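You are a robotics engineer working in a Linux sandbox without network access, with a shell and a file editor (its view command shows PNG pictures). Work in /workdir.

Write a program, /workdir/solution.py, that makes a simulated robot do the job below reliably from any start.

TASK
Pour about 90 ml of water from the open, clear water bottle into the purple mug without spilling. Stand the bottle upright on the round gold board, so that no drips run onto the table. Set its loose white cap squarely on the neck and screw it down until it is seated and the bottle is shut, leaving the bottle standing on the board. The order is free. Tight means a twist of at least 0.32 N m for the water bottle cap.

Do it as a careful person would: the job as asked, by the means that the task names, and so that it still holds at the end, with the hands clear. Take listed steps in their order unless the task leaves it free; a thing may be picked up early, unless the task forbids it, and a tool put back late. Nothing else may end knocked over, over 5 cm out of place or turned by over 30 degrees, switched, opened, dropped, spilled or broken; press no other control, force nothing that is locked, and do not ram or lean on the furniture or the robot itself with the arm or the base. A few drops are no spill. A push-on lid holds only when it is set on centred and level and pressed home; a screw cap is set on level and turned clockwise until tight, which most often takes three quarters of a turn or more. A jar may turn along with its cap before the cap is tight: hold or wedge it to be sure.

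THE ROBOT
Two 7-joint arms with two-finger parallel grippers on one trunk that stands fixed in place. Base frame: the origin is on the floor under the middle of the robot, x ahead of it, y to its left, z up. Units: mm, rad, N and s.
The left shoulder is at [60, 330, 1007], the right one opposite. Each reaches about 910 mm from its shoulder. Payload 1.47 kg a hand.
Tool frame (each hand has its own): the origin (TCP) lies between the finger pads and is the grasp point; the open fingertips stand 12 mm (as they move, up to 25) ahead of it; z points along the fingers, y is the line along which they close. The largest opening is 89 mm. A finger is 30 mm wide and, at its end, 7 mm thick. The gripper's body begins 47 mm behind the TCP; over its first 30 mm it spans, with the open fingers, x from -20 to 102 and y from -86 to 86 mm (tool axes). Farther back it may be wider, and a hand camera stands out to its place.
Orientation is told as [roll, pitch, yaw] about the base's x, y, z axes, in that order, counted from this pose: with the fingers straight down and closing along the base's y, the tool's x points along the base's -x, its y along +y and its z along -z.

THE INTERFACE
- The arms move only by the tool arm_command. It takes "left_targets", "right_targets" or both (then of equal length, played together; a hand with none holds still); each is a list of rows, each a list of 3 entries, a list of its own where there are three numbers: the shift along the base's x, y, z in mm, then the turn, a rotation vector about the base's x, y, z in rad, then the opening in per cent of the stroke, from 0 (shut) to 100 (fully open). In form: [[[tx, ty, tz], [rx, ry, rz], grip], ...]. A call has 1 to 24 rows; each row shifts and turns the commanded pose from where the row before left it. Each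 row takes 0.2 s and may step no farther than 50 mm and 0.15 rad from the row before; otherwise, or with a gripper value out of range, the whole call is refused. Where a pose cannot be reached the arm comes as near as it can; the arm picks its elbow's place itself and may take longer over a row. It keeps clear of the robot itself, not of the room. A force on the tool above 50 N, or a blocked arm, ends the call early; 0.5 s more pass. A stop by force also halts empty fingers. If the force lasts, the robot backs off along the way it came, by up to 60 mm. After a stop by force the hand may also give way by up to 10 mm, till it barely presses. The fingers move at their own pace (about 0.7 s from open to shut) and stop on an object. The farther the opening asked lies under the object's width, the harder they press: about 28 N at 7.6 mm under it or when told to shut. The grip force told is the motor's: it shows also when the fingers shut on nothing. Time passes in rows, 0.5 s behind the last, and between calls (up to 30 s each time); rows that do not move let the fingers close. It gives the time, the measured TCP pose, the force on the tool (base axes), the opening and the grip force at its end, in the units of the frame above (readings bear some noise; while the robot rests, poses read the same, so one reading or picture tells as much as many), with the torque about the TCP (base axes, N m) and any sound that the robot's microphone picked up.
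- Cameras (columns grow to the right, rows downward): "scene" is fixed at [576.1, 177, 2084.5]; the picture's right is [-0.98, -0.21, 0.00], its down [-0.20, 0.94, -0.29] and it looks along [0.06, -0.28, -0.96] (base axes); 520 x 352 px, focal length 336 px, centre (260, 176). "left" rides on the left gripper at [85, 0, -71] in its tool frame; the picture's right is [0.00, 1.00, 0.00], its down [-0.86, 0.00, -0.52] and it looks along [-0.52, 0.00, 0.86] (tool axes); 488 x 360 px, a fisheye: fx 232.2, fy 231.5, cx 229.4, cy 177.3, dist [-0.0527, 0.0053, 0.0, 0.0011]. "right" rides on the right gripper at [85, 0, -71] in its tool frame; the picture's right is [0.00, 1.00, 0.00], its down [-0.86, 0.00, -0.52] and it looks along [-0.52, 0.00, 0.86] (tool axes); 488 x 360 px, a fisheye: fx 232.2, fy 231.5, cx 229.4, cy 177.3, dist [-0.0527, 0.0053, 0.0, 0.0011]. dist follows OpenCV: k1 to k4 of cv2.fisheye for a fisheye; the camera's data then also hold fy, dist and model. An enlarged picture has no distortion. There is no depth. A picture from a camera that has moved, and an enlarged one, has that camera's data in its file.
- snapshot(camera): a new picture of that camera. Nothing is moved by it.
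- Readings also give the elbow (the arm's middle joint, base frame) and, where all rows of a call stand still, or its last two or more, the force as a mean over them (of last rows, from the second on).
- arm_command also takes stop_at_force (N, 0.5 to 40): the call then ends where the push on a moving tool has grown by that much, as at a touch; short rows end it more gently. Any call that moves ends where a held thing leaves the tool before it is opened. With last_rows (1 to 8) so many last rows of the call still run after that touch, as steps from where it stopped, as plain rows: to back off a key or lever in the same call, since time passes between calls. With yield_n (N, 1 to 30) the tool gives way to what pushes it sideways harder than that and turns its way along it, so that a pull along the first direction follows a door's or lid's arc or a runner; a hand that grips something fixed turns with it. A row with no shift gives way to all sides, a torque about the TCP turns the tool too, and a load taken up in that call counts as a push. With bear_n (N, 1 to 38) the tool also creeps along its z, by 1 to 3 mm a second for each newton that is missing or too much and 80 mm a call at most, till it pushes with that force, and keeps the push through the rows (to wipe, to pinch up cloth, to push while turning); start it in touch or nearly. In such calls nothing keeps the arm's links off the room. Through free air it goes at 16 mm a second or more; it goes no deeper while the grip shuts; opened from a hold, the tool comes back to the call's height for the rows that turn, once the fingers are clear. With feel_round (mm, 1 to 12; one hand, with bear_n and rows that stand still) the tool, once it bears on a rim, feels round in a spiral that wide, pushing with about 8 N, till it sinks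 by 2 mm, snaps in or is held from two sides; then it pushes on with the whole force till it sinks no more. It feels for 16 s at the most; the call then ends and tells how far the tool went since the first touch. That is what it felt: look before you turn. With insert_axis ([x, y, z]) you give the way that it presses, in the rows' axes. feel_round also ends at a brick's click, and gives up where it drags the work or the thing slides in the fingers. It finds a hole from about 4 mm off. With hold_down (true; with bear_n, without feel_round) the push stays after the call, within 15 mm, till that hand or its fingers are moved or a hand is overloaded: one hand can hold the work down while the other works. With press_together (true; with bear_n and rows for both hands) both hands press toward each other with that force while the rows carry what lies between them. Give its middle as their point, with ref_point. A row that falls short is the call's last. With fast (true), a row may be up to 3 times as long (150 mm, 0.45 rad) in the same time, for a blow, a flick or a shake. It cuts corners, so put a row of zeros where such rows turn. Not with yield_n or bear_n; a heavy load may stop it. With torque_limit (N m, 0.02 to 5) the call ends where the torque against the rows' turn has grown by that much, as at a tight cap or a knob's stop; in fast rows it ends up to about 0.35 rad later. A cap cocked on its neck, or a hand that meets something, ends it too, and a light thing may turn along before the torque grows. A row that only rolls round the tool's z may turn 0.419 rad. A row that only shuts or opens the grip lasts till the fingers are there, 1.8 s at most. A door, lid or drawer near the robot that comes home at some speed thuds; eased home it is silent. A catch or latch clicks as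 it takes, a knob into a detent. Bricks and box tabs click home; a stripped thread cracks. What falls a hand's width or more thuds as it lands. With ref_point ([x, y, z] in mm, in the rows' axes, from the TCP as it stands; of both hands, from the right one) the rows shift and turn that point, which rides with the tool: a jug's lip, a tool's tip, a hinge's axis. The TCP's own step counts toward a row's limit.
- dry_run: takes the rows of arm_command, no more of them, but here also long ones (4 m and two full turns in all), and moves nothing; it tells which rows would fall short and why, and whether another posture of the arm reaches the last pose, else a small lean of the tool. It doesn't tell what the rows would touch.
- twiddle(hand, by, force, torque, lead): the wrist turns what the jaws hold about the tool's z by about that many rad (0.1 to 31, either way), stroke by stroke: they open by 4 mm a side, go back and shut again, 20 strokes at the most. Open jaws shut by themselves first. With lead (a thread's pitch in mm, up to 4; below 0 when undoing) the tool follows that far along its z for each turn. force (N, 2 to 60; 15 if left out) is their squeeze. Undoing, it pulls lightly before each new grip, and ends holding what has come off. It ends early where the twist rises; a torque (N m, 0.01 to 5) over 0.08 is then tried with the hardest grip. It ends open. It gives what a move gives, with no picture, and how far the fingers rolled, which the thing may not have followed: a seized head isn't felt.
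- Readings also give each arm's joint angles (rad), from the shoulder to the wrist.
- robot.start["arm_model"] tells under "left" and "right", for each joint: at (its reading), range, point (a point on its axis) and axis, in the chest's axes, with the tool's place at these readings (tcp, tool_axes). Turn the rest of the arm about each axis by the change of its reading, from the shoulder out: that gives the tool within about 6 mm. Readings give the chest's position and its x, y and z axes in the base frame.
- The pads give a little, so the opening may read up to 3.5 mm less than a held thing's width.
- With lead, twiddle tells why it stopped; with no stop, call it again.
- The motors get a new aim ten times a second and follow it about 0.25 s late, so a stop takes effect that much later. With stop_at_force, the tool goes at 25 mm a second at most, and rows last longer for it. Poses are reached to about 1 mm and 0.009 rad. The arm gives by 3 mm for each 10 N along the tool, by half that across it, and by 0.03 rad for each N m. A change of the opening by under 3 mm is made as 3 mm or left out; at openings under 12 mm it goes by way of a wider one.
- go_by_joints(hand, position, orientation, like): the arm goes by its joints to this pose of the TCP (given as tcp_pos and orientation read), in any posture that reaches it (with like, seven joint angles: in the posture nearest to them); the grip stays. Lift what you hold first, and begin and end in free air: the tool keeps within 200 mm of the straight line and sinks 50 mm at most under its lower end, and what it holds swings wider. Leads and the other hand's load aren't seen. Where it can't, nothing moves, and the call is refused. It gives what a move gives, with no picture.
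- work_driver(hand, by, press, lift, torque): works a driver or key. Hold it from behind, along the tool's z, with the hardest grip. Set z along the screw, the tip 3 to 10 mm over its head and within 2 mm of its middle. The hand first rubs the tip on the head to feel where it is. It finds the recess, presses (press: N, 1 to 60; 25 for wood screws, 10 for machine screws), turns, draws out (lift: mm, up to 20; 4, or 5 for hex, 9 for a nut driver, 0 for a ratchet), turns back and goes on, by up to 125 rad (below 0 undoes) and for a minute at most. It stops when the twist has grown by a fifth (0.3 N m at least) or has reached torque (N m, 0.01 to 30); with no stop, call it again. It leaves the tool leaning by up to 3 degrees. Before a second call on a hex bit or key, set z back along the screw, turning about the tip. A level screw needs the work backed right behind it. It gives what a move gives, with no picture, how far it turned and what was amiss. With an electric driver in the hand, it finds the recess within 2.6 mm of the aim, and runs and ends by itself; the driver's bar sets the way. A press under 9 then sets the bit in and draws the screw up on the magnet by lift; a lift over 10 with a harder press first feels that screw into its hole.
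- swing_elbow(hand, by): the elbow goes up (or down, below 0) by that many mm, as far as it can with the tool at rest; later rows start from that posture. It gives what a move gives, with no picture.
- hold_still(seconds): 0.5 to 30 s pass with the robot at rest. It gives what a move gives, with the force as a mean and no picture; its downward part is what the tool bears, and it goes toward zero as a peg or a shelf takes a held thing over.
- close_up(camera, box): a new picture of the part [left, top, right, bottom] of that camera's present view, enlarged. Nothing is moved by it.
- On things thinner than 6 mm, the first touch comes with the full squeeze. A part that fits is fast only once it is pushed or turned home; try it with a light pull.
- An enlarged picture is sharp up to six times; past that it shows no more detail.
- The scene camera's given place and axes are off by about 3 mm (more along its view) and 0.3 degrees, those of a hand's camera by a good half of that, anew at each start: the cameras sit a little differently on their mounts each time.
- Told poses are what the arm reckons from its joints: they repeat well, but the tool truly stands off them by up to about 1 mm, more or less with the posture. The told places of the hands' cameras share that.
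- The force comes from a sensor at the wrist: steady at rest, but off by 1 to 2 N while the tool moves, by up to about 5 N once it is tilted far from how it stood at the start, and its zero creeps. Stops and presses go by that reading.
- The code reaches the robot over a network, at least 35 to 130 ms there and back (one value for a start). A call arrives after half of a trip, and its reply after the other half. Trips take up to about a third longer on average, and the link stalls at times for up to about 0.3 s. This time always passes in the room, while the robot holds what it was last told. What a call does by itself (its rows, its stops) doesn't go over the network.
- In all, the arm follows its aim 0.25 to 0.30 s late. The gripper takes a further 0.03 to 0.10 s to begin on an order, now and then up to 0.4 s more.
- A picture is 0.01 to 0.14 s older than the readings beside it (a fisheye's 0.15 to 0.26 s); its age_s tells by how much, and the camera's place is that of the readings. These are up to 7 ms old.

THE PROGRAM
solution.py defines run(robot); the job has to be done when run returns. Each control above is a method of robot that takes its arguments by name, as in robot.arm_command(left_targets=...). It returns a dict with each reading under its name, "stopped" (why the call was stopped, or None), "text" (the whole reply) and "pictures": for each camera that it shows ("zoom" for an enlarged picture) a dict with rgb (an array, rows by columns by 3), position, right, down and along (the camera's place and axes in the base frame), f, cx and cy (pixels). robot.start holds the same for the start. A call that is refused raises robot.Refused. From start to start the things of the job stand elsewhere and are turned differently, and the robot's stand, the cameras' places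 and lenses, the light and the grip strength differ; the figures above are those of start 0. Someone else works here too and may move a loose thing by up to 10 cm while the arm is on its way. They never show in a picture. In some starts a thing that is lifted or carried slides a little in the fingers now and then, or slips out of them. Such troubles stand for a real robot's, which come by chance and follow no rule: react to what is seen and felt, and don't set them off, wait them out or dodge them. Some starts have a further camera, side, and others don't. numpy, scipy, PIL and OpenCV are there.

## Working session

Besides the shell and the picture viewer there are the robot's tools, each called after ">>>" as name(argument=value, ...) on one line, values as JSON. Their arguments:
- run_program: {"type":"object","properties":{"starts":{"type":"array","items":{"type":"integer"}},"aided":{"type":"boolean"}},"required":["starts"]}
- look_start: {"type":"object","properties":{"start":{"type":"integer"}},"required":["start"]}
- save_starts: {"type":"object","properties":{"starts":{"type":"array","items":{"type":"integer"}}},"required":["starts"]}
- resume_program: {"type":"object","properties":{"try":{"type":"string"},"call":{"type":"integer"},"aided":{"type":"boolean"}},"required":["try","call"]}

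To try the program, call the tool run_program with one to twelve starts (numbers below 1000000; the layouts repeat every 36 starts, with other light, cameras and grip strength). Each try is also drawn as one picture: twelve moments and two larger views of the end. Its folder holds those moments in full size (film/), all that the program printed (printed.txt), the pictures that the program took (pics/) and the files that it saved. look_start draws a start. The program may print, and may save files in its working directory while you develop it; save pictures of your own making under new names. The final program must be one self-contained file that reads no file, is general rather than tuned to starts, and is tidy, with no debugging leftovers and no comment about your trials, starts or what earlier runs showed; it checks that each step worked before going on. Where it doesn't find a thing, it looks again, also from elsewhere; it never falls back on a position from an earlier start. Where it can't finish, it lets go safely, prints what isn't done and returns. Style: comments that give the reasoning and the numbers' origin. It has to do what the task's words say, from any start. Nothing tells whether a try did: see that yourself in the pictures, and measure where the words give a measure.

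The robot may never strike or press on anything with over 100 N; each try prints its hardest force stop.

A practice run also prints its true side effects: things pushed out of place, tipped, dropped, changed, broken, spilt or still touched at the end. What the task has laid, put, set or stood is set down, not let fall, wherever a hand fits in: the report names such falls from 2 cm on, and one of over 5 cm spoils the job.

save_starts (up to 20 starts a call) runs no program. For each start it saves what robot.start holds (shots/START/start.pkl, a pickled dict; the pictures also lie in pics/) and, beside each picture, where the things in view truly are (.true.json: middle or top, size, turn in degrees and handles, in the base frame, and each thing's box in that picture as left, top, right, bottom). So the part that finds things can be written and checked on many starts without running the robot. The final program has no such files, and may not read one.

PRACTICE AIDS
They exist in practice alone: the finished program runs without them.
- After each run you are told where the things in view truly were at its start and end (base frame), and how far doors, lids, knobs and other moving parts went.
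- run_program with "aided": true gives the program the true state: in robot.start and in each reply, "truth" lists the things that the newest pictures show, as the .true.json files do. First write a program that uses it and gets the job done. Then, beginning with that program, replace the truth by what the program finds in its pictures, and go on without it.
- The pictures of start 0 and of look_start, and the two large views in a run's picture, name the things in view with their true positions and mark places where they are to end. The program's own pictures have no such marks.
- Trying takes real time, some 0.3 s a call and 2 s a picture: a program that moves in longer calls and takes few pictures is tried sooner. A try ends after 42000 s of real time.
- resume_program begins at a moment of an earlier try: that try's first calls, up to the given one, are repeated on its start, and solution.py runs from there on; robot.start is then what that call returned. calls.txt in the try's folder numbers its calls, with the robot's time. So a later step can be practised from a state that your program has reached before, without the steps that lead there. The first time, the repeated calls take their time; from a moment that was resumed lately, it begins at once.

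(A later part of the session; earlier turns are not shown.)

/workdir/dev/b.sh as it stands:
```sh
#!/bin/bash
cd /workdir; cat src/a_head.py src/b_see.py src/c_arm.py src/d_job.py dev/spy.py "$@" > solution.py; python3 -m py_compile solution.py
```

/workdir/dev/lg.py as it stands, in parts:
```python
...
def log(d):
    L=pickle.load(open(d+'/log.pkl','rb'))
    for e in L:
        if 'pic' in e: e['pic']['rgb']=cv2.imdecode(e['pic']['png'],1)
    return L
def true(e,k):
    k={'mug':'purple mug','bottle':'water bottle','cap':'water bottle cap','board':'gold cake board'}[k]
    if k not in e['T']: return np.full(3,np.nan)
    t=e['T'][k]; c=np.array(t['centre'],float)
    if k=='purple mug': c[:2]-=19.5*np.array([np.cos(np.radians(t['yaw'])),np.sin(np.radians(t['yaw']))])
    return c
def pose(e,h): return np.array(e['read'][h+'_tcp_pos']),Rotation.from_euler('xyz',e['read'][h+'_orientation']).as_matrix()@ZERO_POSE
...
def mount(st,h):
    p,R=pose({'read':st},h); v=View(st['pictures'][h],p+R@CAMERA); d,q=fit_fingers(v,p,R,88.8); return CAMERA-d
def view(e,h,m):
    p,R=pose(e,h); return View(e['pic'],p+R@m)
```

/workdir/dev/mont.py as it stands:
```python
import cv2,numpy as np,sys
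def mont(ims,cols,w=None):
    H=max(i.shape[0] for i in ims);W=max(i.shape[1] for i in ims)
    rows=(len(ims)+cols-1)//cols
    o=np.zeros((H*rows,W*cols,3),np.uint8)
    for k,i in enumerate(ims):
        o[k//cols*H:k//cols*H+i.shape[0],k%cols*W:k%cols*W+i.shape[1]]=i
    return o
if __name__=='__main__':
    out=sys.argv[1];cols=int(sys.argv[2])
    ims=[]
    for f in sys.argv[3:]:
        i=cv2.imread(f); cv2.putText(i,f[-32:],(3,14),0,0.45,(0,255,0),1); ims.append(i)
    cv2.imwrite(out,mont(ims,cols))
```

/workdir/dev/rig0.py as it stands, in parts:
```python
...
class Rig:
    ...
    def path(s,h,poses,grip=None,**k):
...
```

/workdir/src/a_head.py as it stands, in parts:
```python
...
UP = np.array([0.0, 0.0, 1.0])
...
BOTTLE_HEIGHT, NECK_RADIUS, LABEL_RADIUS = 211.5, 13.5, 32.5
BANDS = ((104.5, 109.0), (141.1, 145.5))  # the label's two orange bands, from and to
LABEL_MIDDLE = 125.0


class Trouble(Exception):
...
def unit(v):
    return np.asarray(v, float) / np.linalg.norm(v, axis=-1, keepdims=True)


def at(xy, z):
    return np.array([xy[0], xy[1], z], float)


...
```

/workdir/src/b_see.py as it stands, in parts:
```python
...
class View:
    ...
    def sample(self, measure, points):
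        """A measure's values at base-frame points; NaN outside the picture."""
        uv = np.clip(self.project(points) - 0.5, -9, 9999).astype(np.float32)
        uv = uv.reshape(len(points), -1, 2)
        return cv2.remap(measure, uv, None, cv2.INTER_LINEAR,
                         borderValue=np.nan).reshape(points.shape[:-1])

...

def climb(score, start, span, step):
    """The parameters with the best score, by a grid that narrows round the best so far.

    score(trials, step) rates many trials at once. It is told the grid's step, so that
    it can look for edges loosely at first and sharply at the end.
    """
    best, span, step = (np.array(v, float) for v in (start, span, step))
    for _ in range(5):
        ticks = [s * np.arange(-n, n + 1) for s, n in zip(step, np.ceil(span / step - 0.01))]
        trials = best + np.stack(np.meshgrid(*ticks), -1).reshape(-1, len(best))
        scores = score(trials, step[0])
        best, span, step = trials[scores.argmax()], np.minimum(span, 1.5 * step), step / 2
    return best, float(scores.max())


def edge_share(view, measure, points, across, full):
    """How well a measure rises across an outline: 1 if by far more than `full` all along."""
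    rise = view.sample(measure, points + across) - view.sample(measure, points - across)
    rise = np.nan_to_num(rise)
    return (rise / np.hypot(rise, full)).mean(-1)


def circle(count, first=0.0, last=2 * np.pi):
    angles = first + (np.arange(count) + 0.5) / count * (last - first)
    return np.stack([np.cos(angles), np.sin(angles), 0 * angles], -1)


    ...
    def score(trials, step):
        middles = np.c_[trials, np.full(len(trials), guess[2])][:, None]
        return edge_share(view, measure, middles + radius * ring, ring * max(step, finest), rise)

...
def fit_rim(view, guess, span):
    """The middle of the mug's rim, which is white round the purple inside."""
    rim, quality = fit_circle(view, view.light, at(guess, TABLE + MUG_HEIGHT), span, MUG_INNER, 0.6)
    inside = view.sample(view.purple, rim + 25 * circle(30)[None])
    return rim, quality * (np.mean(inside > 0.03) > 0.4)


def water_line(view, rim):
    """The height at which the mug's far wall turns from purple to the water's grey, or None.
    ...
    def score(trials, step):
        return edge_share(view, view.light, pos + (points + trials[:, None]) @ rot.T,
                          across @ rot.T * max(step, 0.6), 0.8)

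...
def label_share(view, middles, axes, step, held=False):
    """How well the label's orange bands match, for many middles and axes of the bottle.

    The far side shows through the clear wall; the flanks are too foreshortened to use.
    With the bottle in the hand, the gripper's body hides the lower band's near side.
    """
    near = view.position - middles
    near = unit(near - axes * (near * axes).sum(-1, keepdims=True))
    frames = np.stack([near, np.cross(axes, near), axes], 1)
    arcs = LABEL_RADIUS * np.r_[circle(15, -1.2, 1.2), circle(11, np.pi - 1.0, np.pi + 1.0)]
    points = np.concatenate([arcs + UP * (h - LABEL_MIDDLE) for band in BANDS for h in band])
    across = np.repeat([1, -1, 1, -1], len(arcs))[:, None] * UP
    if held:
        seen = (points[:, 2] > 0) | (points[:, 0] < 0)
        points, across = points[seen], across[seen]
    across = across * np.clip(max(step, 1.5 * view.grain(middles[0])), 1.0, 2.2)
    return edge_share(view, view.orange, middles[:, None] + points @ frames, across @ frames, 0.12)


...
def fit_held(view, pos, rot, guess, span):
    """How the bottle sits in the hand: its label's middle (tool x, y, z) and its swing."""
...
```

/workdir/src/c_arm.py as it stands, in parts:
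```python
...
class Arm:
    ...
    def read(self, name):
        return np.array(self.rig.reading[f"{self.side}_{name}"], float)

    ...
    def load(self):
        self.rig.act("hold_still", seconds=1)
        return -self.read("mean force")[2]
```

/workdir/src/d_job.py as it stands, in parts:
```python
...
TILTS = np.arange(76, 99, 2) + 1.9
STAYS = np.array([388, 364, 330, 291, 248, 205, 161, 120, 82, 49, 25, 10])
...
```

View /workdir/dev/m1.png

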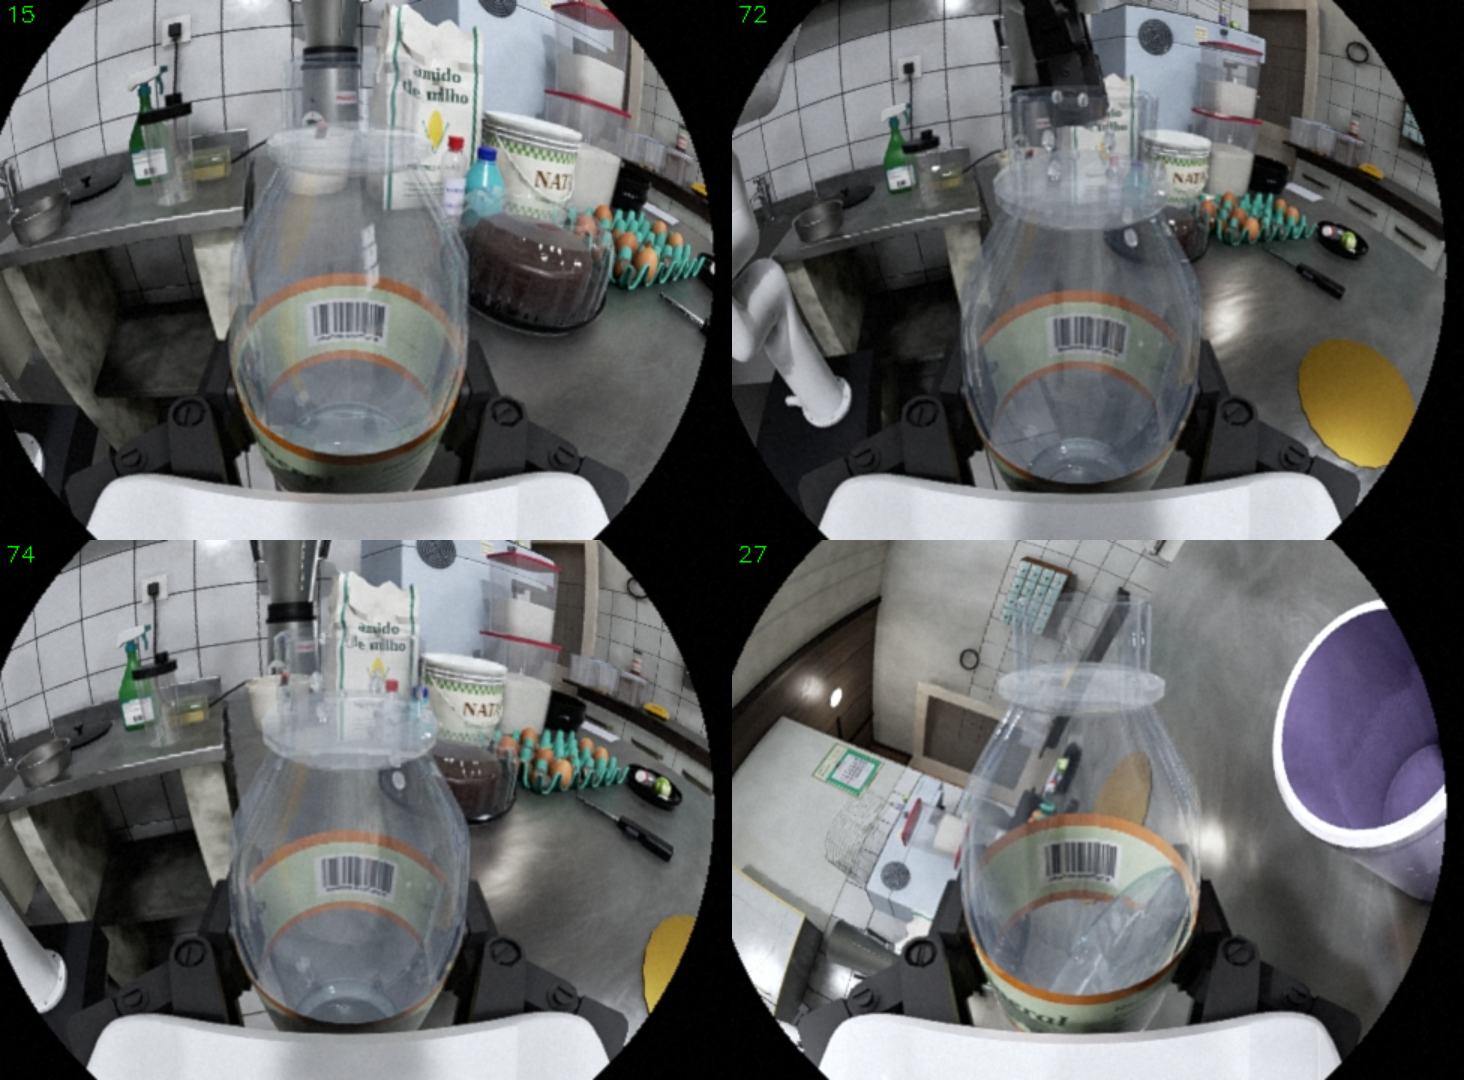

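```bash
cd /workdir && cat > dev/w5.py <<'E'
import sys; sys.path.insert(0,'/workdir/dev')
from lg import *
V0={0:210,1:227,2:219,4:214,35:281}
G=lambda t: np.interp(t,TILTS-1.9,STAYS)
rem={1:154,2:109,4:128}
for run,ss in (('012',(1,2,4)),('013',(0,1,2,35))):
  for s in ss:
    L=log(f'runs/{run}_start{s}'); m=mount(pickle.load(open(f'shots/{s}/start.pkl','rb')),'right'); tilt=None; prev=0; o=''
    for i,e in enumerate(L):
        if e['name']=='hold_still' and 'tip' in e['stack']: tilt=np.degrees(np.arccos(pose(e,'right')[1][2,0])); tt=e['T']['water bottle'].get('tilt')
        if e['name']=='close_up' and 'water_in_mug' in e['stack'] and tilt:
            v=view(e,'right',m); rim,q=fit_rim(v,true(e,'mug'),9); h=water_line(v,rim); p=max(0,((h or 0)-3.7)*3.36)
            o+=f' | {tilt:.2f} h {h} a {p-prev:.0f} e {V0[s]-p-G(tilt):.0f}/{15*(p-prev)**.3:.0f}'; prev=p
    print(run,s,o,V0[s]-rem[s] if run=='012' else '')
E
python3 dev/w5.py
cat > dev/w6.py <<'E'
import sys; sys.path.insert(0,'/workdir/dev')
from lg import *
res=[]
for d in sorted(glob.glob('runs/01[34]_start*')):
    s=int(d.split('start')[1]); L=log(d); st=pickle.load(open(f'shots/{s}/start.pkl','rb'))
    for e in L:
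        if e['name']=='snapshot' and e['stack'][1]=='grasp_bottle':
            h=e['args']['camera']; v=view(e,h,mount(st,h)); B=true(e,'bottle'); near=unit(at(v.position-B,0)); a0=np.arctan2(near[1],near[0]); row=[]
            for (c,w) in ((0,.35),(.8,.2),(-.8,.2),(np.pi,.35),(np.pi-.8,.2),(np.pi+.8,.2)):
                for h0,sg in ((104.5,1),(109,-1),(141.1,1),(145.5,-1)):
                    hs=h0+np.arange(-5,5,.1); P=at(B,900)+32.5*circle(20,a0+c-w,a0+c+w)[None]+hs[:,None,None]*UP
                    o=np.nanmean(v.sample(v.orange,P),1); dd=sg*(o[14:]-o[:-14]); row.append(hs[7+np.argmax(dd)]-h0)
            res.append(row); print(s,h[0],np.array(row)[[2,3,6,7,10,11,12,13,14,15,16,17,18,19]], e['T']['water bottle']['yaw'])
r=np.array(res); print(np.median(r,0).reshape(6,4)); print(np.std(r,0).reshape(6,4))
E
python3 dev/w6.py
```

```text
012 1  | 86.62 h None a 0 e 36/0 | 87.71 h 9.75 a 20 e 39/37 | 89.03 h 17.75 a 27 e 40/40 | 90.40 h 26.25 a 29 e 39/41 73
012 2  | 88.28 h 10.5 a 23 e 41/38 | 89.83 h 19.75 a 31 e 42/42 | 91.09 h 27.75 a 27 e 39/40 | 92.92 h 37.0 a 31 e 40/42 110
012 4  | 87.31 h None a 0 e 38/0 | 88.51 h 10.0 a 21 e 42/37 | 90.00 h 19.5 a 32 e 41/42 | 91.89 h 29.75 a 34 e 42/43 86
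013 0  | 90.00 h 17.0 a 45 e 45/47 | 91.83 h 27.0 a 34 e 47/43 | 92.06 h 30.25 a 11 e 40/31 
013 1  | 88.91 h 15.5 a 40 e 45/45 | 90.92 h 27.5 a 40 e 44/45 | 90.97 h 30.75 a 11 e 35/31 
013 2  | 89.71 h 18.25 a 49 e 44/48 | 90.97 h 26.0 a 26 e 43/40 | 91.60 h 30.0 a 13 e 41/33 
013 35  | 87.31 h 21.75 a 61 e 44/51 | 88.22 h 28.0 a 21 e 43/37 
0 r [-1.3 -1.8  1.4  3.   2.1  3.4 -0.2  0.3 -0.3  0.3 -1.8 -1.2 -1.3 -1.1] -71.0
1 r [-1.4 -2.1  1.2  2.1  1.4  2.9 -0.   0.5  0.1  0.4 -1.6 -1.1 -1.2 -0.6] 33.0
2 r [-1.5 -2.3  2.5  4.2  1.6  3.3 -0.4 -0.  -0.5 -0.1 -2.4 -1.8 -2.1 -1.7] -108.0
35 r [-0.3 -1.2  1.9  2.3  2.7  4.2  0.4  1.1  0.6  1.1 -1.1 -0.4 -0.4 -0. ] -52.0
0 r [-1.1 -1.8  0.7  2.4  2.7  3.6 -0.1  0.2 -0.2  0.4 -1.2 -1.  -1.1 -0.7] -72.0
1 r [ 0.2 -0.9  2.6  4.1  4.1  4.2  0.6  1.1  0.3  0.6 -0.6 -0.2 -0.7 -0.2] 34.0
19 l [ 0.7  0.5  1.8  3.8  4.2  4.2  1.4  1.7  1.   1.7  0.2  0.7 -0.2  0.5] 116.0
19 r [1.8 1.5 4.2 4.2 4.2 4.2 2.6 2.9 2.6 3.3 0.7 1.5 1.4 2.4] 90.0
2 r [-1.6 -2.5  4.1  4.2 -0.5  0.4 -0.6 -0.2 -0.7 -0.4 -3.2 -2.7 -2.8 -2.2] -108.0
23 l [ 0.4  0.2  4.2  4.2  3.7  3.2  1.6  1.6  0.8  1.3 -1.3 -0.2 -1.1 -0.2] 139.0
25 l [-1.2 -0.3 -2.7 -2.7  4.2 -2.7  0.4  0.9  0.4  0.9  1.3  1.5  0.6  1.1] -155.0
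25 l [-1.  -1.1 -2.1 -1.8  4.2 -4.1 -2.9  0.8  0.4  0.6  0.9  0.8  0.2  0.5] 173.0
29 l [-0.5 -0.5  4.2 -3.5  1.5  0.8  0.6  0.7  0.3  0.8 -4.1 -2.9 -2.6 -2.1] 44.0
29 r [ 3.6  3.   4.2 -4.3 -3.4 -2.8  3.3  3.4  3.   3.2  1.2  1.8  1.9  2.3] 24.0
35 r [-1.5 -2.2  1.2  2.8  0.6  1.6  0.1  0.8  0.4  0.8 -1.7 -1.1 -0.9 -0.6] -52.0
4 r [-1.5 -1.6  2.3  3.3  2.5  3.2 -0.   0.4 -0.3  0.4 -2.2 -1.6 -1.7 -1.2] -26.0
5 l [ 0.7 -0.4  3.8  4.2  4.2  4.2  0.7  1.1  0.5  0.7 -1.3 -0.6 -1.2 -0.4] 122.0
5 r [-1.  -1.   0.8  1.9  4.2  4.2  0.5  0.7  0.1  0.5 -1.3 -0.8 -1.1 -0.6] 111.0
[[ 3.6  2.3 -1.  -1.1]
 [ 2.5  4.2  2.1  2.9]
 [ 2.7  3.4  2.7  3.2]
 [ 0.4  0.8  0.3  0.6]
 [-1.3 -0.7 -1.1 -0.5]
 [-1.6 -1.1 -1.2 -0.6]]
[[3.  3.7 1.4 1.4]
 [2.8 3.3 2.  2.8]
 [2.9 3.3 2.  2.6]
 [1.3 0.9 0.9 0.9]
 [1.4 1.3 1.2 1.2]
 [1.3 1.2 1.  1.1]]
```

```bash
cd /workdir && python3 - <<'E'
p='src/b_see.py'; s=open(p).read()
a=s.index('def climb('); b=s.index('def edge_share')
s=s[:a]+'''def climb(score, start, span, step):
    """The parameters with the best score, by ever finer grids round the 20 best so far.

    score(trials, step) rates many trials at once. It is told the grid's step, so that
    it can look for edges loosely at first and sharply at the end.
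    """
    best, span, step = (np.array(v, float) for v in ([start], span, step))
    for _ in range(6):
        ticks = [s * np.arange(-n, n + 1) for s, n in zip(step, np.ceil(span / step - 0.01))]
        trials = best[:, None] + np.stack(np.meshgrid(*ticks), -1).reshape(-1, len(step))
        trials = np.unique(trials.reshape(-1, len(step)).round(6), axis=0)
        scores = score(trials, step[0])
        best, span, step = trials[np.argsort(-scores)[:20]], np.minimum(span, step / 2), step / 2
    return best[0], float(scores.max())


'''+s[b:]
s=s.replace('''    arcs = LABEL_RADIUS * np.r_[circle(15, -1.2, 1.2), circle(11, np.pi - 1.0, np.pi + 1.0)]
''','''    arcs = np.r_[circle(15, -1.2, 1.2), circle(11, np.pi - 1.0, np.pi + 1.0)]
    arcs *= [*SQUEEZED, 0] if held else LABEL_RADIUS
''')
open(p,'w').write(s)
p='src/a_head.py'; s=open(p).read()
s=s.replace('LABEL_MIDDLE = 125.0\n','LABEL_MIDDLE = 125.0\nSQUEEZED = (33.3, 30.5)  # the label\'s radius in the grip, along the fingers and between them\n')
open(p,'w').write(s)
E
cat > dev/w7.py <<'E'
import sys; sys.path.insert(0,'/workdir/dev')
import lg
from lg import *
items=[]
for d in sorted(glob.glob('runs/01[34]_start*')):
    s=int(d.split('start')[1]); L=log(d); st=pickle.load(open(f'shots/{s}/start.pkl','rb')); ms={h:mount(st,h) for h in ('left','right')}
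    for e in L:
        if e['name']=='snapshot' and e['stack'][1]=='grasp_bottle':
            h=e['args']['camera']; v=view(e,h,ms[h]); B=true(e,'bottle'); p,R=pose(e,h); fl=e['T']['water bottle']['foot_top_z'][0]
            items.append((s,v,p,R,np.r_[R.T@(at(B,fl+125)-p),0],e['read'][h+'_finger_gap']))
print([i[-1] for i in items])
for sq in ((32.5,32.5),(33.3,30.5),(33.3,29.5),(34,30.5),(34,29.5),(33.3,28.5),(32.5,29.5),(34,28.5)):
    lg.SQUEEZED=sq; er=[]; t0=time.time()
    for s,v,p,R,t,g in items:
        h,q=fit_held(v,p,R,[0,0,-4,0],[5,2.5,10,.05]); er.append(np.r_[(h-t)*[1,1,1,57],q*10, h[2]+86.5*h[3]-t[2]])
    print(sq,np.mean(er,0),np.std(er,0),round((time.time()-t0)/len(items),2))
E
python3 dev/w7.py
```

```text
[58.3, 58.5, 57.6, 58.4, 58.3, 58.5, 58.0, 58.0, 57.6, 58.1, 57.6, 57.6, 55.4, 55.4, 58.0, 57.7, 57.7, 57.1]
(32.5, 32.5) [-2.   0.3  1.7 -0.9  5.4  0.2] [0.7 0.8 0.6 0.3 0.3 0.5] 0.05
(33.3, 30.5) [-0.3  0.2  0.4  0.3  6.4  0.9] [0.7 0.8 0.6 0.3 0.3 0.5] 0.05
(33.3, 29.5) [ 0.9  0.2 -0.7  0.5  6.4  0.1] [0.6 0.8 0.5 0.2 0.3 0.5] 0.05
(34, 30.5) [-0.6  0.2  0.6  1.1  6.4  2.3] [0.7 0.8 0.6 0.2 0.3 0.5] 0.05
(34, 29.5) [ 0.5  0.2 -0.3  1.2  6.4  1.6] [0.6 0.8 0.5 0.2 0.3 0.5] 0.05
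(33.3, 28.5) [ 1.7  0.2 -1.4  0.6  6.2 -0.6] [0.5 0.8 0.5 0.2 0.3 0.5] 0.05
(32.5, 29.5) [ 1.1  0.2 -1.  -0.4  6.4 -1.6] [0.6 0.8 0.5 0.2 0.3 0.5] 0.05
(34, 28.5) [ 1.4  0.2 -1.1  1.3  6.1  0.9] [0.6 0.8 0.6 0.2 0.3 0.5] 0.05
```

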